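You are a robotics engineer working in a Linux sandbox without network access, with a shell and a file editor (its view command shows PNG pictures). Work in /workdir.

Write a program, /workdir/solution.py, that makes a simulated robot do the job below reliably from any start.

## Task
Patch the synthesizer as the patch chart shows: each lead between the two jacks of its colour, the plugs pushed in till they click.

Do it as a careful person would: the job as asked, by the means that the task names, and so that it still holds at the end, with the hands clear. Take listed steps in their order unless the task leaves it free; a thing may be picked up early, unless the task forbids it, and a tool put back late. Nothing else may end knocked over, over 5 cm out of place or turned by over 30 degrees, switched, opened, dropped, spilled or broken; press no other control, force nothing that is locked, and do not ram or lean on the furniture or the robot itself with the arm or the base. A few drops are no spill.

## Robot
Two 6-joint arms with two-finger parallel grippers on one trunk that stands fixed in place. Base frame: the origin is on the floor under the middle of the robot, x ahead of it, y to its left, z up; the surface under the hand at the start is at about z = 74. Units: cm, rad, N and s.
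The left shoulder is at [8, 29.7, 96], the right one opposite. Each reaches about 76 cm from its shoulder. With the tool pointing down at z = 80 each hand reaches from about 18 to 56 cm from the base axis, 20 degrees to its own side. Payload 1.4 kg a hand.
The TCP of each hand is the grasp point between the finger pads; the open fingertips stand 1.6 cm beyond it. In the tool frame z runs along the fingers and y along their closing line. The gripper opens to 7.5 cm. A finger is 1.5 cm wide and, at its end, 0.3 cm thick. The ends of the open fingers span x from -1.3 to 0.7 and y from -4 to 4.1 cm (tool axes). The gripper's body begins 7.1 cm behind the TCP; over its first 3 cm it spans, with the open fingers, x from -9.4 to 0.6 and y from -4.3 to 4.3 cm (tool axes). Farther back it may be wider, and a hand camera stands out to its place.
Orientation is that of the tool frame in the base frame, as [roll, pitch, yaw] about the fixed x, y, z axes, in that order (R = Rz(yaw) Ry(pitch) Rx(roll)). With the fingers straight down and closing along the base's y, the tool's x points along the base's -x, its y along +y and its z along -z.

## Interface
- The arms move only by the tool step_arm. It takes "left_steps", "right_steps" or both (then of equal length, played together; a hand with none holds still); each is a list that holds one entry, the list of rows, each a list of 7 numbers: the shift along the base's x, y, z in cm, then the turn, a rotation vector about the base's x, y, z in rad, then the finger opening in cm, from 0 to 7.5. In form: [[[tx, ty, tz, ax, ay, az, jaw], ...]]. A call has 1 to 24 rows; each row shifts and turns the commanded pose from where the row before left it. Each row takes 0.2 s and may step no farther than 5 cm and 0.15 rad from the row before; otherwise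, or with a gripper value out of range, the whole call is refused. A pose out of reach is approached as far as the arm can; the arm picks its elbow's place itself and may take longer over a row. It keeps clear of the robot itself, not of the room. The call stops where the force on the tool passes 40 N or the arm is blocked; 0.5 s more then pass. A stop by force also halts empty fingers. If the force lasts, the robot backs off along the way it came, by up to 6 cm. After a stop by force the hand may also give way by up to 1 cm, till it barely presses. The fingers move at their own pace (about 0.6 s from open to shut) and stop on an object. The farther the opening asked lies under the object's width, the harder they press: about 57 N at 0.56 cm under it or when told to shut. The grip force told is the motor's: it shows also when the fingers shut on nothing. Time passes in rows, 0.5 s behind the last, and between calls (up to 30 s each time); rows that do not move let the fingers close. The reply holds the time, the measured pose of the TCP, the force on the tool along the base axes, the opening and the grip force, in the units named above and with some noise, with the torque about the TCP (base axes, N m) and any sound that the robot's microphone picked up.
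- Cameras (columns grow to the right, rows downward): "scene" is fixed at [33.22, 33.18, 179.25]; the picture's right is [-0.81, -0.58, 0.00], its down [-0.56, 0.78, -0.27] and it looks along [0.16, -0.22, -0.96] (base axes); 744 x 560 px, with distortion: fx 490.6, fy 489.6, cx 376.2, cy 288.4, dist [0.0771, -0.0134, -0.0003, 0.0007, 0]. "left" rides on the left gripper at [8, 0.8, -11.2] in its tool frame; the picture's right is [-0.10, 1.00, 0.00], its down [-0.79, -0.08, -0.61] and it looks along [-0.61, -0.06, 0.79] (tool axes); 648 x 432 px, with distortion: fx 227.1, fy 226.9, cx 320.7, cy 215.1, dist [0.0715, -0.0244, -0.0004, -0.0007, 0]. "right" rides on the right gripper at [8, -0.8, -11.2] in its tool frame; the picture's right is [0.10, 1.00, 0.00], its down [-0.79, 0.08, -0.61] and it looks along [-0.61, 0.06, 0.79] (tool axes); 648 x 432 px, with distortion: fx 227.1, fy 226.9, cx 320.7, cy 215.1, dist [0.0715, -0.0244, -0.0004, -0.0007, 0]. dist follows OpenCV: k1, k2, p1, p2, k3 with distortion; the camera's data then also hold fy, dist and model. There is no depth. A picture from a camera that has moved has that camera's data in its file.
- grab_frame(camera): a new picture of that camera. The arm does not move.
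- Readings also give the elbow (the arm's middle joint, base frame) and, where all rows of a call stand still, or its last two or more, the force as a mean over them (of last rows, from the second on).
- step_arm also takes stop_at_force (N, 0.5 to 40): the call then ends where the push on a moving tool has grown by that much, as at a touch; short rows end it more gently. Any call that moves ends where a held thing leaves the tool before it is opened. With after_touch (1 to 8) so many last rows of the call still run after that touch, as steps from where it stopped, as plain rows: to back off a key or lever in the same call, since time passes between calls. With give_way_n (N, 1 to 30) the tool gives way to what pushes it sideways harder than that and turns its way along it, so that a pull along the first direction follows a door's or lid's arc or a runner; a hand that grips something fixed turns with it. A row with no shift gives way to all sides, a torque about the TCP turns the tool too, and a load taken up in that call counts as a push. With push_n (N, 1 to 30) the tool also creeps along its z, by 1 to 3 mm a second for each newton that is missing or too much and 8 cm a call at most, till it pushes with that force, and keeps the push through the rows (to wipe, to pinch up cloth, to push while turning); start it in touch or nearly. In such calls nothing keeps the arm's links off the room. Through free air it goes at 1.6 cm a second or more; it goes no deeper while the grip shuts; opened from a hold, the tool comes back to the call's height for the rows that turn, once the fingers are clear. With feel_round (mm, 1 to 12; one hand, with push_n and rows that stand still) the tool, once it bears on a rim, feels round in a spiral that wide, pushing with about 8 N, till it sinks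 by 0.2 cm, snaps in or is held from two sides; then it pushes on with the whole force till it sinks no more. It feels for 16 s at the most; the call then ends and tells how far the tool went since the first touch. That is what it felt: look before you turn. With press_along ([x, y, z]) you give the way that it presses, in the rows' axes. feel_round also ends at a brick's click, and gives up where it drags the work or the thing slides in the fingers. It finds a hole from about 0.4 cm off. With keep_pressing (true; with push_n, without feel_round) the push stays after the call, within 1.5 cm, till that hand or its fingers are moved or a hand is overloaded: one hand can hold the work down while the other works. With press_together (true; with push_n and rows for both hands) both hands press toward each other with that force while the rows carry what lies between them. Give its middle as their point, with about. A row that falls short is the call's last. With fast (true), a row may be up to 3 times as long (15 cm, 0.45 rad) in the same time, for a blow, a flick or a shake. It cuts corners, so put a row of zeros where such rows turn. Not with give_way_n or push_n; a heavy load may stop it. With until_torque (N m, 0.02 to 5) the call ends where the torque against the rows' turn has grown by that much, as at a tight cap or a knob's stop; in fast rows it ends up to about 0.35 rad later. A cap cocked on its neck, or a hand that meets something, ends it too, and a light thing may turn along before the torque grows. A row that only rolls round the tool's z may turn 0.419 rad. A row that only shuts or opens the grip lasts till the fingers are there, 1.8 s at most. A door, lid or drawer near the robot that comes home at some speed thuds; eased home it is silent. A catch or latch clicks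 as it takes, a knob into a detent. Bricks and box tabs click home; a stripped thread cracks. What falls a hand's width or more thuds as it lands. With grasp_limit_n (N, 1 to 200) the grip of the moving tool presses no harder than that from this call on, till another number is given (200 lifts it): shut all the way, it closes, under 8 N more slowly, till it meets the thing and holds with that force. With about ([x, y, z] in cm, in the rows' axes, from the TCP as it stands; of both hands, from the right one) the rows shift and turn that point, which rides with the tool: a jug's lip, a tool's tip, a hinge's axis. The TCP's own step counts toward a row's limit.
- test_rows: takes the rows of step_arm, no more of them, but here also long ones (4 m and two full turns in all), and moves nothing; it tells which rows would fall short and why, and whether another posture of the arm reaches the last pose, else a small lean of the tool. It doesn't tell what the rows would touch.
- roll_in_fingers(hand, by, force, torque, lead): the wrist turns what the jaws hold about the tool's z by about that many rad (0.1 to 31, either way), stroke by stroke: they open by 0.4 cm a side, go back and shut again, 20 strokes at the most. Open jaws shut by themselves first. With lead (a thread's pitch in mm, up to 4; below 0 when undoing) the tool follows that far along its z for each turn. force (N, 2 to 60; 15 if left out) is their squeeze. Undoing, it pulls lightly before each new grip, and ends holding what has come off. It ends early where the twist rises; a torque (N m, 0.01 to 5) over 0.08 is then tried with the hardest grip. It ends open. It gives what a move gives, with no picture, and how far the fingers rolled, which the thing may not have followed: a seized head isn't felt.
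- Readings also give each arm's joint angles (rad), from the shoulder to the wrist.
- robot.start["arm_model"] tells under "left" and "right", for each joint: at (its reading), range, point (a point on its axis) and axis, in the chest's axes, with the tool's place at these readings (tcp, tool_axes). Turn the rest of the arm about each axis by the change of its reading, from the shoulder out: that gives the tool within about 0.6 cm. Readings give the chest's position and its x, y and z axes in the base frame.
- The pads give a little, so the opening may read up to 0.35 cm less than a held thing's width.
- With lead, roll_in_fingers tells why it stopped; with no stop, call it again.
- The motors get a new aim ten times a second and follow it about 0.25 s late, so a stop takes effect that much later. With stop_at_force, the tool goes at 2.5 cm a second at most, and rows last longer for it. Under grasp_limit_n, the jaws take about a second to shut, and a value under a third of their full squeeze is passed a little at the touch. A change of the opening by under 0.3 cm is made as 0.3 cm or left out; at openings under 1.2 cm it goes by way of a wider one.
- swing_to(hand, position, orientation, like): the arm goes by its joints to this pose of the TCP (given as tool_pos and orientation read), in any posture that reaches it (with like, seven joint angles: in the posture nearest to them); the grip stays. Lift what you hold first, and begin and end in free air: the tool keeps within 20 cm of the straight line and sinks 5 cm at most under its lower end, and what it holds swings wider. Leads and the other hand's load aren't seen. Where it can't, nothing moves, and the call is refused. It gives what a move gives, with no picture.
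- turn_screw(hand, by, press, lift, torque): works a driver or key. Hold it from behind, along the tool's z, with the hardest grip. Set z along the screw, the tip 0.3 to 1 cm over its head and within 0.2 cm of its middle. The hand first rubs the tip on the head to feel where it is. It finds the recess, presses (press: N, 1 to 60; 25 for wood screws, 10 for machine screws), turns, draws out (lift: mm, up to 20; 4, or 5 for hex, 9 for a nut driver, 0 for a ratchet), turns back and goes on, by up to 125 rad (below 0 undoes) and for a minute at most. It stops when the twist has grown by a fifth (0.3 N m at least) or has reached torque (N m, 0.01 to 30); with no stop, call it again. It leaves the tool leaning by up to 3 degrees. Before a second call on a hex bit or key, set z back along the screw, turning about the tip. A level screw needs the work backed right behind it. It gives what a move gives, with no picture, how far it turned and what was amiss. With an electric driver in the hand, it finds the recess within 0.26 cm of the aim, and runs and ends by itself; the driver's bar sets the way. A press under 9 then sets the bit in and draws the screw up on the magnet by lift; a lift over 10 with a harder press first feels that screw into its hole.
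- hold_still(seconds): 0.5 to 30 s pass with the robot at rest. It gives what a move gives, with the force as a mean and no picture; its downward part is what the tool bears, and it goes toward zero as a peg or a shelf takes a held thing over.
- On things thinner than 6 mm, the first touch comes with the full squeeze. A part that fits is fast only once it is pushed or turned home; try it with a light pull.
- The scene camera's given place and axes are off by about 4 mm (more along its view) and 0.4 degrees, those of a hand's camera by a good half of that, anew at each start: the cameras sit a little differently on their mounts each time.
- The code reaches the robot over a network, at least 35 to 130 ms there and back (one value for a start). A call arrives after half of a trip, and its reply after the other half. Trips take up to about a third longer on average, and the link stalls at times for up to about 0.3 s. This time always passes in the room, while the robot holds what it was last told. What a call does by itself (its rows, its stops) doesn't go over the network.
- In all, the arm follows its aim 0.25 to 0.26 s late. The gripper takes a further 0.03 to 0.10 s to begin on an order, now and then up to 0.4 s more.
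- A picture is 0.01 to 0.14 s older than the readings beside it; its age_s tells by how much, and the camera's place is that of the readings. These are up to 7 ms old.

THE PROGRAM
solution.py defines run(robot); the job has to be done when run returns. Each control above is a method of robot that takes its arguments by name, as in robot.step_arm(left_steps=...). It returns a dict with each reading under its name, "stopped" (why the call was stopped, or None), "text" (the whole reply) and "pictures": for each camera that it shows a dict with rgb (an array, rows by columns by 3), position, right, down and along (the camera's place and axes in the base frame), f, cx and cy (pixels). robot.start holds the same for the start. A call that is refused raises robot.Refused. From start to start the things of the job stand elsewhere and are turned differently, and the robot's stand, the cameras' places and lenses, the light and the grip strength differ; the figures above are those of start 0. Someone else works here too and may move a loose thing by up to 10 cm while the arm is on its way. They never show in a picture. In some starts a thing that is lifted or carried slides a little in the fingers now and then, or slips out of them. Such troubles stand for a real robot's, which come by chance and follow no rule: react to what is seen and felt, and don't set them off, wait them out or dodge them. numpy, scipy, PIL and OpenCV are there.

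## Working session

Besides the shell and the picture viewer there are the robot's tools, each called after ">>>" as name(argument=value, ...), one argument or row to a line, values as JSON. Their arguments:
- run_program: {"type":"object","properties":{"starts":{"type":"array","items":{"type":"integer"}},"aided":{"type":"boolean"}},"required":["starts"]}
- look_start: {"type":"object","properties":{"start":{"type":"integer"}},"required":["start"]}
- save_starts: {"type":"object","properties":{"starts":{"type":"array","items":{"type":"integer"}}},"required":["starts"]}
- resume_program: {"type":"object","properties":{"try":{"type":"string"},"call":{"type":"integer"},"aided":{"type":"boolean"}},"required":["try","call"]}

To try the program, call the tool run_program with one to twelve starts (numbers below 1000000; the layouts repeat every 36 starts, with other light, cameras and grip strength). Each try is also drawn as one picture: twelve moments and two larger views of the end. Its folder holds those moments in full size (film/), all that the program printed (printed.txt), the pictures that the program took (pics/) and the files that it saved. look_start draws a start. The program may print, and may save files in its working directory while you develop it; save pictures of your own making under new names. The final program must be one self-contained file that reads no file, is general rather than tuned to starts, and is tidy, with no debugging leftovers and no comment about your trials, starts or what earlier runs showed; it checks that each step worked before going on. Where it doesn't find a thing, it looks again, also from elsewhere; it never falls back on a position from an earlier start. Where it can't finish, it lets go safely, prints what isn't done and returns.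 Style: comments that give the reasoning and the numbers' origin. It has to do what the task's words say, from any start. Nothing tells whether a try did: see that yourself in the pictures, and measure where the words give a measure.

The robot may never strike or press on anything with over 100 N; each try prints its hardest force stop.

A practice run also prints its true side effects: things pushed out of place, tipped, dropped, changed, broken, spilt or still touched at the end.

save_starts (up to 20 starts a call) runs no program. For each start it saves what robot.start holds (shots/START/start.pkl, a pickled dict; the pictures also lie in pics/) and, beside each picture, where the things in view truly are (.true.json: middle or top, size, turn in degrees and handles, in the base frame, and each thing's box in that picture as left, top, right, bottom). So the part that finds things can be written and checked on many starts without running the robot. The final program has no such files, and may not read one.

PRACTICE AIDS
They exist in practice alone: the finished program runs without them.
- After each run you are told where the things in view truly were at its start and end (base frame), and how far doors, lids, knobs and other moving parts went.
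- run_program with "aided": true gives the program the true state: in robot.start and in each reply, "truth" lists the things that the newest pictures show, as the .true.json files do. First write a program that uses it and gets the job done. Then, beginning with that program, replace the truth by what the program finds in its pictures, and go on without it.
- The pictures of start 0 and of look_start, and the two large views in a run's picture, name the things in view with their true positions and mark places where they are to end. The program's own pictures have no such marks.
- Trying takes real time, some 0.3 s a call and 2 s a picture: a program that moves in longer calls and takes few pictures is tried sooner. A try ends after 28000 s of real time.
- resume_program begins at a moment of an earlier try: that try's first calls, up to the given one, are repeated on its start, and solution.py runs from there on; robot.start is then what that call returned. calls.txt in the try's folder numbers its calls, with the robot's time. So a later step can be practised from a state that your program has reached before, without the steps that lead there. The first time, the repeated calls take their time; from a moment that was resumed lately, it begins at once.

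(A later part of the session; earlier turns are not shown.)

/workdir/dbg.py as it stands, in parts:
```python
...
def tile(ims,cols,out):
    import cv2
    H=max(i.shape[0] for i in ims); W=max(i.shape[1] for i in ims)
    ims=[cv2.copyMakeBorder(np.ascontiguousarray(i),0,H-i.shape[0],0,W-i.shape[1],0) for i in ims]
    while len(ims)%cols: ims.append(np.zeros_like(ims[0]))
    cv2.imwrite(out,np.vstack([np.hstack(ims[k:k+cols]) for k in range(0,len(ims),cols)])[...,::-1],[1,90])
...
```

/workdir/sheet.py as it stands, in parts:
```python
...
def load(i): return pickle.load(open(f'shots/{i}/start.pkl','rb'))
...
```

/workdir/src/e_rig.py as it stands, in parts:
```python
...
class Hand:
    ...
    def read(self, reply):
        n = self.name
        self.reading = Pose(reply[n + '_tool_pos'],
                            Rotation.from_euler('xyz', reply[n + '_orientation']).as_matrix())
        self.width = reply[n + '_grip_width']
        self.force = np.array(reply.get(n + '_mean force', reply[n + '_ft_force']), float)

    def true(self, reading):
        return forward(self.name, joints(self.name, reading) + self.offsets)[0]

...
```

```bash
cd /workdir; awk '/#4[0-9] /,/#75 /' runs/022_start4/log.txt | grep -v grab_frame | cut -c1-250; ls runs/022_start4; cat runs/022_start4/printed.txt | head -30; grep -c . runs/022_start4/calls.txt; for s in 0 2 3 4 6 7; do grep -H thud runs/022_start$s/log.txt | cut -c1-200; done
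```

```text
watch [(1.07, array([ 44.64, -10.05, 119.28]), array([ 0.28,  0.26, -0.92])), (1.1, array([ 44.48,  -9.96, 119.23]), array([ 0.41,  0.18, -0.89])), (1.1, array([ 44.46,  -9.96, 119.23]), array([ 0.41,  0.18, -0.89]))]
swing 0.3362550574951437
  #41 66.9 l:[41.28, -6.48, 116.32] F[-1.1, 0.4, 1.3] w5.0 r:[49.24, -8.91, 142.33] F[-0.6, -0.1, -0.1] w1.26 {'seconds': 2.3712724305475232} 
  #42 68.5 l:[44.56, -10.11, 116.31] F[-1.2, 2.8, -0.1] w5.0  
  #43 69.2 l:[44.73, -10.15, 116.07] F[-3.0, 1.4, -0.4] w5.0  
  #44 70.6 l:[44.77, -10.16, 116.11] F[-0.2, 0.9, 1.2] w0.48  
caught 0.48
STATE green 44 [('left', 'pin'), ('right', 'barrel')] t 70.6 real 215
  #45 73.9 l:[32.95, 18.19, 113.49] F[1.5, -1.7, 2.6] w0.48 r:[37.55, 1.9, 122.94] F[-2.6, -1.8, -4.6] w1.26  
  #46 75.9 l:[32.88, 18.16, 103.48] F[2.8, -0.1, 2.5] w0.48 r:[38.28, 2.54, 100.06] F[1.7, 2.1, 2.5] w1.26  
  #47 77.5 l:[32.96, 18.31, 98.46] F[1.8, -2.1, 0.7] w0.48 r:[39.63, 3.96, 93.06] F[-5.4, -5.4, -2.9] w1.26  
  #48 78.8 r:[39.56, 4.07, 86.63] F[-0.1, 1.0, 1.2] w1.26  
slide 1.07 [-0.04  0.01 -0.02]
drift 9 [-0.15 -0.05 -0.14]
  #50 80.2 r:[39.8, 4.11, 84.87] F[0.8, 0.8, 2.5] w1.26  
  #51 81.0 r:[39.76, 4.15, 84.62] F[0.0, 0.9, 1.7] w1.26  
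before push [0.06 0.13 0.61]
  #52 98.4 r:[39.46, 4.6, 83.94] F[-3.4, -5.8, 12.3] w1.26 {'push_n': 22, 'feel_round': 5, 'press_along': [0, 0, -1]} {'the right tool went since the first touc': '[-0.13, 0.21, -0.01]'}
pushed [-0.13  0.46 -0.07] 
  #53 99.7 r:[39.09, 4.56, 86.18] F[-4.2, -4.3, -1.9] w1.26  
  #54 100.7 r:[39.0, 4.54, 92.03] F[-2.3, -3.5, -3.2] w1.26  
  #55 103.3 l:[33.0, 18.17, 103.52] F[-0.7, 1.2, 0.0] w0.48 r:[39.61, 5.42, 100.33] F[3.6, 2.2, -1.5] w1.26  
  #56 105.5 l:[31.19, 15.06, 103.76] F[-0.4, -0.7, 1.2] w0.48  
inspected 1.28 [1.74 0.06 4.89] [1.73 0.01 4.83] [0.46 0.   0.89] [ 0.42 -0.    0.91]
  #59 108.0 l:[32.96, 18.2, 103.51] F[-3.0, 0.7, 0.6] w0.48  
  #60 110.5 l:[33.09, 18.31, 98.64] F[-0.8, -0.8, 1.2] w0.48 r:[38.75, 4.27, 92.17] F[-3.9, -3.7, -1.8] w1.26  
  #61 111.9 r:[38.74, 4.41, 85.72] F[3.6, 3.7, 0.0] w1.26  
slide 1.13 [0.04 0.03 0.03]
drift 11 [-0.03 -0.14 -0.22]
  #63 113.3 r:[38.93, 4.66, 84.19] F[3.0, 3.3, 1.7] w1.26  
  #64 114.1 r:[39.35, 4.22, 84.44] F[4.9, 5.5, -1.6] w1.26  
  #65 114.8 r:[39.4, 4.06, 84.6] F[1.1, 1.6, -1.4] w1.26  
before push [-0.11  0.09  0.46]
  #66 132.8 r:[39.71, 3.82, 81.06] F[2.5, 2.4, -0.9] w1.26 {'push_n': 22, 'feel_round': 5, 'press_along': [0, 0, -1]} {'stopped': 'stopped in row 2 (left hand): the held thing left the tool; the commanded pose is now the measured one', 'the right too
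pushed [ 0.25  0.02 -3.01] snap
  #67 134.0 r:[39.69, 3.74, 81.04] F[-1.6, -1.0, -0.9] w2.77  
  #68 135.4 r:[39.5, 3.61, 87.87] F[0.4, 0.5, -3.1] w2.77  {'heard': 'thud'}
STATE green 68 [('left', 'pin'), ('right', None)] t 135.4 real 510
  #69 138.8 l:[40.77, 8.66, 98.39] F[-2.0, 0.8, 2.6] w0.0 r:[30.9, 0.63, 102.39] F[-0.1, 0.0, 2.5] w3.37  
in holder 0.24 [-3.76 -0.06  1.2 ] [-3.98 -0.    1.38] [ 0.92 -0.   -0.39] [ 0.95  0.   -0.31]
green lead: the offered plug is not to be seen
  #71 140.5 l:[40.77, 8.66, 98.39] F[-0.6, 0.2, 0.5] w0.0 r:[30.91, 0.62, 102.41] F[1.0, 1.0, 0.8] w3.37 {'seconds': 1.0} 
  #72 141.6 l:[40.77, 8.66, 98.44] F[-0.4, -0.4, 1.3] w3.0  
  #73 142.6 r:[30.9, 0.62, 102.4] F[0.6, 0.5, -0.6] w3.37  
  #74 144.2 r:[24.84, -2.99, 103.47] F[1.0, 1.2, -0.9] w3.37  
STATE green 74 [('left', None), ('right', None)] t 144.2 real 528
  #75 149.4 r:[11.35, -49.26, 100.09] F[0.7, 1.2, -1.6] w3.37  
calls.txt
film
film.png
log.txt
pics
printed.txt
solution.py
st
z
gave up green the fingers missed the pin
148
runs/022_start4/log.txt:  #68 135.4 r:[39.5, 3.61, 87.87] F[0.4, 0.5, -3.1] w2.77  {'heard': 'thud'}
```

View /workdir/runs/022_start2/film.png

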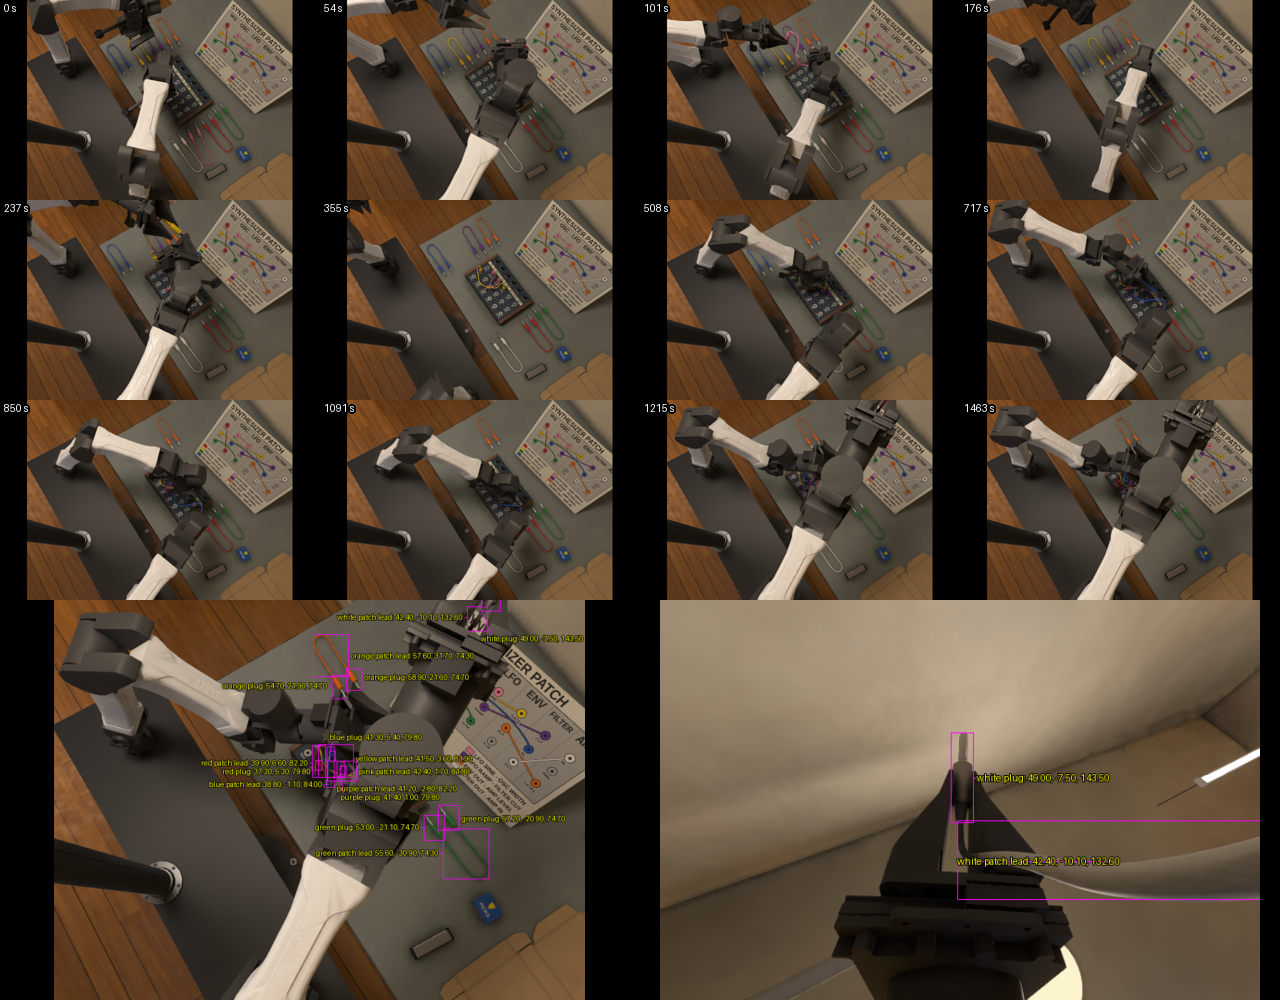

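```bash
cd /workdir; python3 -c "
from dbg import *
import json,glob
for k in range(36):
    t=json.load(open(glob.glob(f'shots/{k}/pics/*scene*.true.json')[0]))
    t=t if isinstance(t,list) else t.get('things',t)
    if k==0: print([ (x['name']) for x in t]); print(t[0]); print([x for x in t if 'table' in x['name']])
    s=[x for x in t if 'synth' in x['name']][0]
    P=np.array([x['centre'] for x in t if x['name'].endswith('plug')])
    print(k,s.get('centre',s.get('top')),s.get('turn_deg',s.get('turn')),P.min(0),P.max(0))
" 2>&1 | cut -c1-400
```

```text
Traceback (most recent call last):
  File "<string>", line 8, in <module>
    s=[x for x in t if 'synth' in x['name']][0]
      ~~~~~~~~~~~~~~~~~~~~~~~~~~~~~~~~~~~~~~^^^
IndexError: list index out of range
['red patch lead', 'red plug', 'red plug', 'yellow patch lead', 'yellow plug', 'yellow plug', 'green patch lead', 'green plug', 'green plug', 'blue patch lead', 'blue plug', 'blue plug', 'pink patch lead', 'pink plug', 'pink plug', 'purple patch lead']
{'name': 'red patch lead', 'centre': [48.6, -35.2, 74.3], 'corners': [[46.0, -29.4, 74.7], [46.4, -39.6, 74.2], [52.4, -38.1, 74.2], [50.2, -29.1, 74.7]], 'top_z': 74.7, 'box': [473, 131, 511, 171]}
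[]
```

```bash
cd /workdir; sed -n 60,72p runs/022_start4/calls.txt | cut -c1-300; ls runs/022_start4/film runs/022_start4/pics | head -80; grep "#66" runs/022_start4/log.txt; grep -l "left the tool" runs/*/log.txt
```

```text
60 110.5 s step_arm
61 111.9 s step_arm
62 112.0 s grab_frame
63 113.3 s step_arm
64 114.1 s step_arm
65 114.8 s step_arm
66 132.8 s step_arm
67 134.0 s step_arm
68 135.4 s step_arm
69 138.8 s step_arm
70 138.8 s grab_frame
71 140.5 s hold_still
72 141.6 s step_arm
runs/022_start4/film:
00_0s.png
01_18s.png
02_34s.png
03_55s.png
04_68s.png
05_98s.png
06_112s.png
07_149s.png
08_169s.png
09_205s.png
10_231s.png
11_264s.png

runs/022_start4/pics:
000_left.json
000_left.png
000_right.json
000_right.png
000_scene.json
000_scene.png
002_scene.json
002_scene.png
006_right.json
006_right.png
016_left.json
016_left.png
017_left.json
017_left.png
020_left.json
020_left.png
021_left.json
021_left.png
022_left.json
022_left.png
031_right.json
031_right.png
034_right.json
034_right.png
042_left.json
042_left.png
043_left.json
043_left.png
046_left.json
046_left.png
047_left.json
047_left.png
048_left.json
048_left.png
059_right.json
059_right.png
070_right.json
070_right.png
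071_left.json
071_left.png
076_right.json
076_right.png
085_right.json
085_right.png
095_left.json
095_left.png
105_right.json
105_right.png
106_right.json
106_right.png
108_right.json
108_right.png
109_right.json
109_right.png
110_right.json
110_right.png
123_right.json
123_right.png
124_right.json
124_right.png
126_right.json
126_right.png
127_right.json
127_right.png
128_right.json
  #66 132.8 r:[39.71, 3.82, 81.06] F[2.5, 2.4, -0.9] w1.26 {'push_n': 22, 'feel_round': 5, 'press_along': [0, 0, -1]} {'stopped': 'stopped in row 2 (left hand): the held thing left the tool; the commanded pose is now the measured one', 'the right tool went since the first touc': '[0.16, -0.32, -3.0]', 'heard': 'snap', 'stopped in row 2 (left hand)': 'the held thing left the tool; the commanded pose is now the measured one'}
runs/022_start0/log.txt
runs/022_start4/log.txt
```

```bash
cd /workdir; grep -B8 -A12 "left the tool" runs/022_start0/log.txt | cut -c1-330; python3 -c "
from dbg import *
import cv2
ims=[cv2.imread('runs/022_start4/'+f)[...,::-1] for f in ['film/06_112s.png','pics/076_right.png','pics/085_right.png','pics/095_left.png']]
tile(ims,2,'v/a.jpg')"
```

```text
  #254 grab_frame {'camera': 'left'}
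watch [(1.0, array([ 48.51, -15.14, 124.06]), array([-0.17,  0.02, -0.99])), (1.0, array([ 48.52, -15.13, 124.06]), array([-0.16,  0.02, -0.99])), (1.0, array([ 48.54, -15.18, 124.08]), array([-0.16,  0.03, -0.99]))]
swing 0.030482377823418155
  #255 445.1 l:[46.71, -14.84, 121.07] F[-1.9, 2.7, -0.2] w5.02  
  #256 445.9 l:[46.8, -15.06, 121.32] F[-3.4, 3.9, -1.3] w5.02  
  #257 447.3 l:[46.85, -15.05, 121.26] F[-0.5, 1.3, -0.4] w0.42  
caught 0.42
STATE red 257 [('left', 'pin'), ('right', 'across')] t 447.3 real 1609
  #258 448.4 l:[46.86, -15.04, 121.27] F[-0.7, 0.1, -0.3] w0.0 r:[45.82, -15.47, 143.35] F[-0.3, 0.6, 0.6] w1.25  {'stopped': 'stopped in row 1 (left hand): the held thing left the tool; the commanded pose is now the measured one', 'stopped in row 1 (left hand)': 'the held thing left the tool; the commanded pose is now the measu
red lead: a move fell short (stopped in row 1 (left hand): the held thing left the tool; the commanded pose is now the measured one)
  #259 450.0 l:[46.86, -15.04, 121.27] F[-0.3, 0.8, -0.7] w0.0 r:[45.82, -15.47, 143.35] F[-0.4, 0.3, -0.9] w1.25 {'seconds': 1.0} 
  #260 451.2 l:[46.87, -15.03, 121.27] F[-0.1, 1.4, -1.0] w3.0  
  #261 452.8 l:[42.48, -10.56, 118.11] F[2.4, -2.9, 0.5] w3.0  
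  #262 453.6 r:[45.82, -15.47, 143.34] F[-1.1, 0.1, -0.4] w1.25  
STATE red 262 [('left', None), ('right', 'across')] t 453.6 real 1626
  #263 458.0 l:[35.61, -2.85, 121.87] F[-0.6, -0.2, -0.9] w5.02 r:[46.23, -15.54, 144.37] F[-1.8, 0.8, -2.6] w1.25  
  #264 grab_frame {'camera': 'left'}
  #265 grab_frame {'camera': 'left'}
watch [(1.04, array([ 47.66, -13.57, 124.54]), array([-0.23,  0.12, -0.97])), (0.94, array([ 45.27, -10.87, 123.29]), array([-0.33,  0.24, -0.91]))]
  #266 460.9 l:[38.84, -5.95, 121.3] F[-1.6, -0.3, 2.7] w5.02  
  #267 grab_frame {'camera': 'left'}
  #268 grab_frame {'camera': 'left'}
```

View /workdir/v/a.jpg

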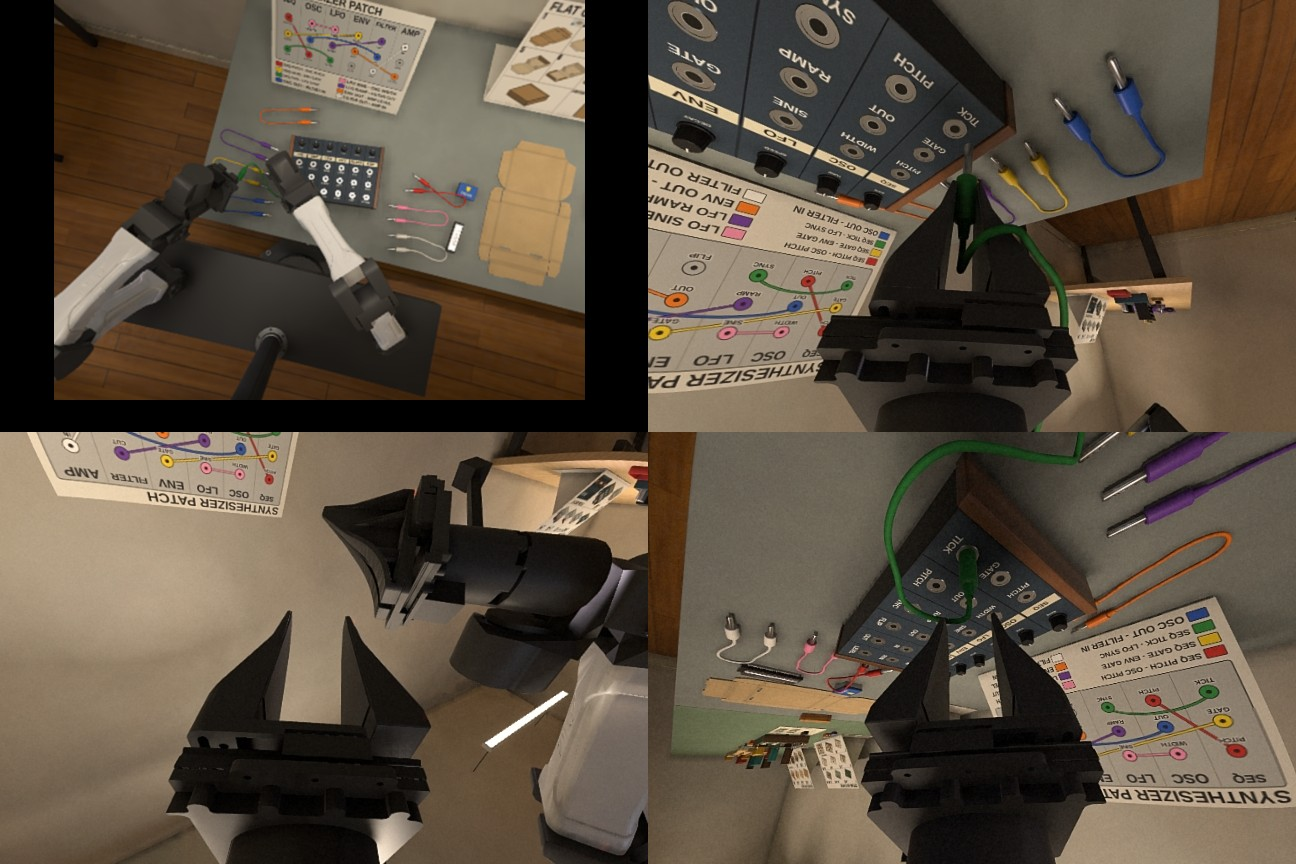

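```bash
cd /workdir; cat > x2.py <<'E'
import re,sys,glob,numpy as np
np.set_printoptions(precision=2,suppress=True,linewidth=170)
V=lambda s: np.array([float(x) for x in s.replace(',',' ').split()])
for d in sys.argv[1:]:
    L=open(d+'/log.txt').read().split('\n'); k=0
    for i,l in enumerate(L):
        if l.startswith('STATE'): c=l.split()[1]; n=l.split()[2]; k=0; st=l
        if l.startswith('caught'): w=l.split()[1]
        if l.startswith('in holder'):
            k+=1; a=[V(x) for x in re.findall(r'\[([^]]*)\]',l)]
            if k==1: f=a[0]+4.5*a[2]; r1=l.split()[2]
            if k==2: print(d[-1],c[:3],n,'L' if "('left', 'pin')" in st else 'R',w,'exp',a[1]+4.5*a[3],'tip1',f,'tip2',a[0]+4.5*a[2],'slant %d %d'%(np.degrees(np.arctan2(-a[3][2],a[3][0])),np.degrees(np.arctan2(-a[2][2],a[2][0]))),r1,l.split()[2])
E
python3 x2.py runs/022_start?
```

```text
0 gre 29 L 0.49 exp [-0.04  0.    0.07] tip1 [0.5  0.26 0.02] tip2 [0.28 0.01 0.04] slant 28 26 1.25 1.18
0 gre 60 L 0.49 exp [0.21 0.   0.03] tip1 [-0.45  0.24  0.27] tip2 [-0.65  0.22  0.01] slant 10 27 1.24 1.17
0 ora 107 R 0.49 exp [-0.14  0.    0.18] tip1 [ 0.08 -0.24  0.65] tip2 [ 0.   -0.04  0.59] slant 22 28 1.29 1.19
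0 ora 153 R 0.49 exp [0.17 0.   0.07] tip1 [-0.05 -0.4   1.65] tip2 [-0.24 -0.3   1.58] slant 13 0 1.27 1.21
2 pin 22 L 0.49 exp [0.05 0.   0.08] tip1 [0.56 0.14 0.95] tip2 [ 0.22 -0.21  1.  ] slant 28 25 1.19 1.17
2 pin 64 L 0.49 exp [0.27 0.   0.02] tip1 [0.25 0.15 1.25] tip2 [-0.17 -0.4   0.93] slant 16 15 1.18 1.14
2 yel 121 R 0.49 exp [ 0.13  0.   -0.01] tip1 [ 0.28 -0.18  0.52] tip2 [-0.14  0.22  0.45] slant 24 24 1.3 1.17
2 yel 166 R 0.49 exp [0.25 0.   0.  ] tip1 [-0.5  -0.16  0.54] tip2 [-0.6  -0.06  0.43] slant 13 29 1.31 1.21
2 pur 210 R 0.49 exp [0.   0.   0.05] tip1 [ 0.38 -0.42  0.31] tip2 [ 0.   -0.02  0.24] slant 26 26 1.29 1.15
2 pur 255 R 0.49 exp [ 0.28  0.   -0.01] tip1 [-0.18 -0.29  1.44] tip2 [-0.3  -0.32  1.41] slant 13 5 1.3 1.2
2 blu 299 R 0.49 exp [-0.08  0.    0.08] tip1 [ 0.01 -0.26  0.56] tip2 [-0.36  0.07  0.53] slant 26 26 1.32 1.16
2 blu 531 R 0.49 exp [ 0.3   0.   -0.05] tip1 [-0.2  -0.33  0.7 ] tip2 [-0.38 -0.24  0.66] slant 17 18 1.32 1.27
2 red 573 L 0.49 exp [-0.12  0.    0.15] tip1 [0.46 0.02 0.88] tip2 [ 0.18 -0.15  0.93] slant 28 24 1.33 1.3
2 red 618 L 0.49 exp [0.19 0.   0.03] tip1 [-0.51 -0.05  0.66] tip2 [-0.65 -0.19  0.6 ] slant 16 34 1.33 1.26
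2 whi 660 L 0.46 exp [-0.09  0.    0.16] tip1 [0.88 0.03 2.09] tip2 [0.99 0.11 2.  ] slant 40 28 0.51 0.5
3 gre 23 L 0.48 exp [0.02 0.   0.05] tip1 [0.84 0.31 0.63] tip2 [ 0.99 -0.04  0.37] slant 29 26 1.19 1.16
3 gre 88 L 0.48 exp [ 0.25  0.   -0.02] tip1 [0.16 0.27 1.7 ] tip2 [-0.06  0.12  1.42] slant 13 13 1.19 1.18
3 ora 133 R 0.52 exp [-0.12  0.    0.11] tip1 [ 0.13 -0.15  0.16] tip2 [-0.08 -0.02  0.18] slant 24 26 1.28 1.16
3 ora 164 R 0.48 exp [0.16 0.   0.07] tip1 [-0.43 -0.18  0.97] tip2 [-0.35 -0.27  1.02] slant 14 29 1.28 1.2
3 red 225 R 0.48 exp [-0.05  0.    0.15] tip1 [ 0.54 -0.1   1.63] tip2 [ 0.33 -0.08  1.54] slant 16 0 1.27 1.23
3 red 258 R 0.48 exp [-0.04  0.    0.09] tip1 [ 0.17 -0.26  0.74] tip2 [-0.3   0.24  0.68] slant 24 11 1.3 1.22
4 gre 24 L 0.52 exp [-0.04  0.    0.07] tip1 [0.62 0.15 0.42] tip2 [ 0.29 -0.2   0.44] slant 28 25 1.28 1.23
6 gre 23 L 0.51 exp [0.08 0.   0.05] tip1 [0.29 0.15 0.26] tip2 [0.22 0.04 0.22] slant 29 28 1.29 1.25
7 pin 23 L 0.5 exp [0.01 0.   0.1 ] tip1 [-0.    0.23  1.01] tip2 [0.37 0.57 1.03] slant 28 24 1.11 1.05
7 pin 53 L 0.5 exp [0.25 0.   0.03] tip1 [-0.89  0.18  1.08] tip2 [-0.33  0.38  1.09] slant 16 24 1.11 1.01
7 yel 96 R 0.5 exp [-0.15  0.    0.18] tip1 [0.63 0.14 1.03] tip2 [0.   0.59 1.06] slant 27 26 1.31 1.22
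7 yel 162 R 0.47 exp [ 1.41  0.   -0.05] tip1 [ 0.54 -0.04  2.41] tip2 [-0.01  0.27  2.27] slant 9 -4 1.3 1.27
7 pur 204 R 0.5 exp [-0.13  0.    0.13] tip1 [0.4  0.1  0.76] tip2 [0.02 0.56 0.66] slant 22 23 1.3 1.17
7 pur 234 R 0.47 exp [ 0.31  0.   -0.03] tip1 [ 0.37 -0.07  2.04] tip2 [ 1.13 -0.34  2.16] slant 22 -1 1.27 1.18
```

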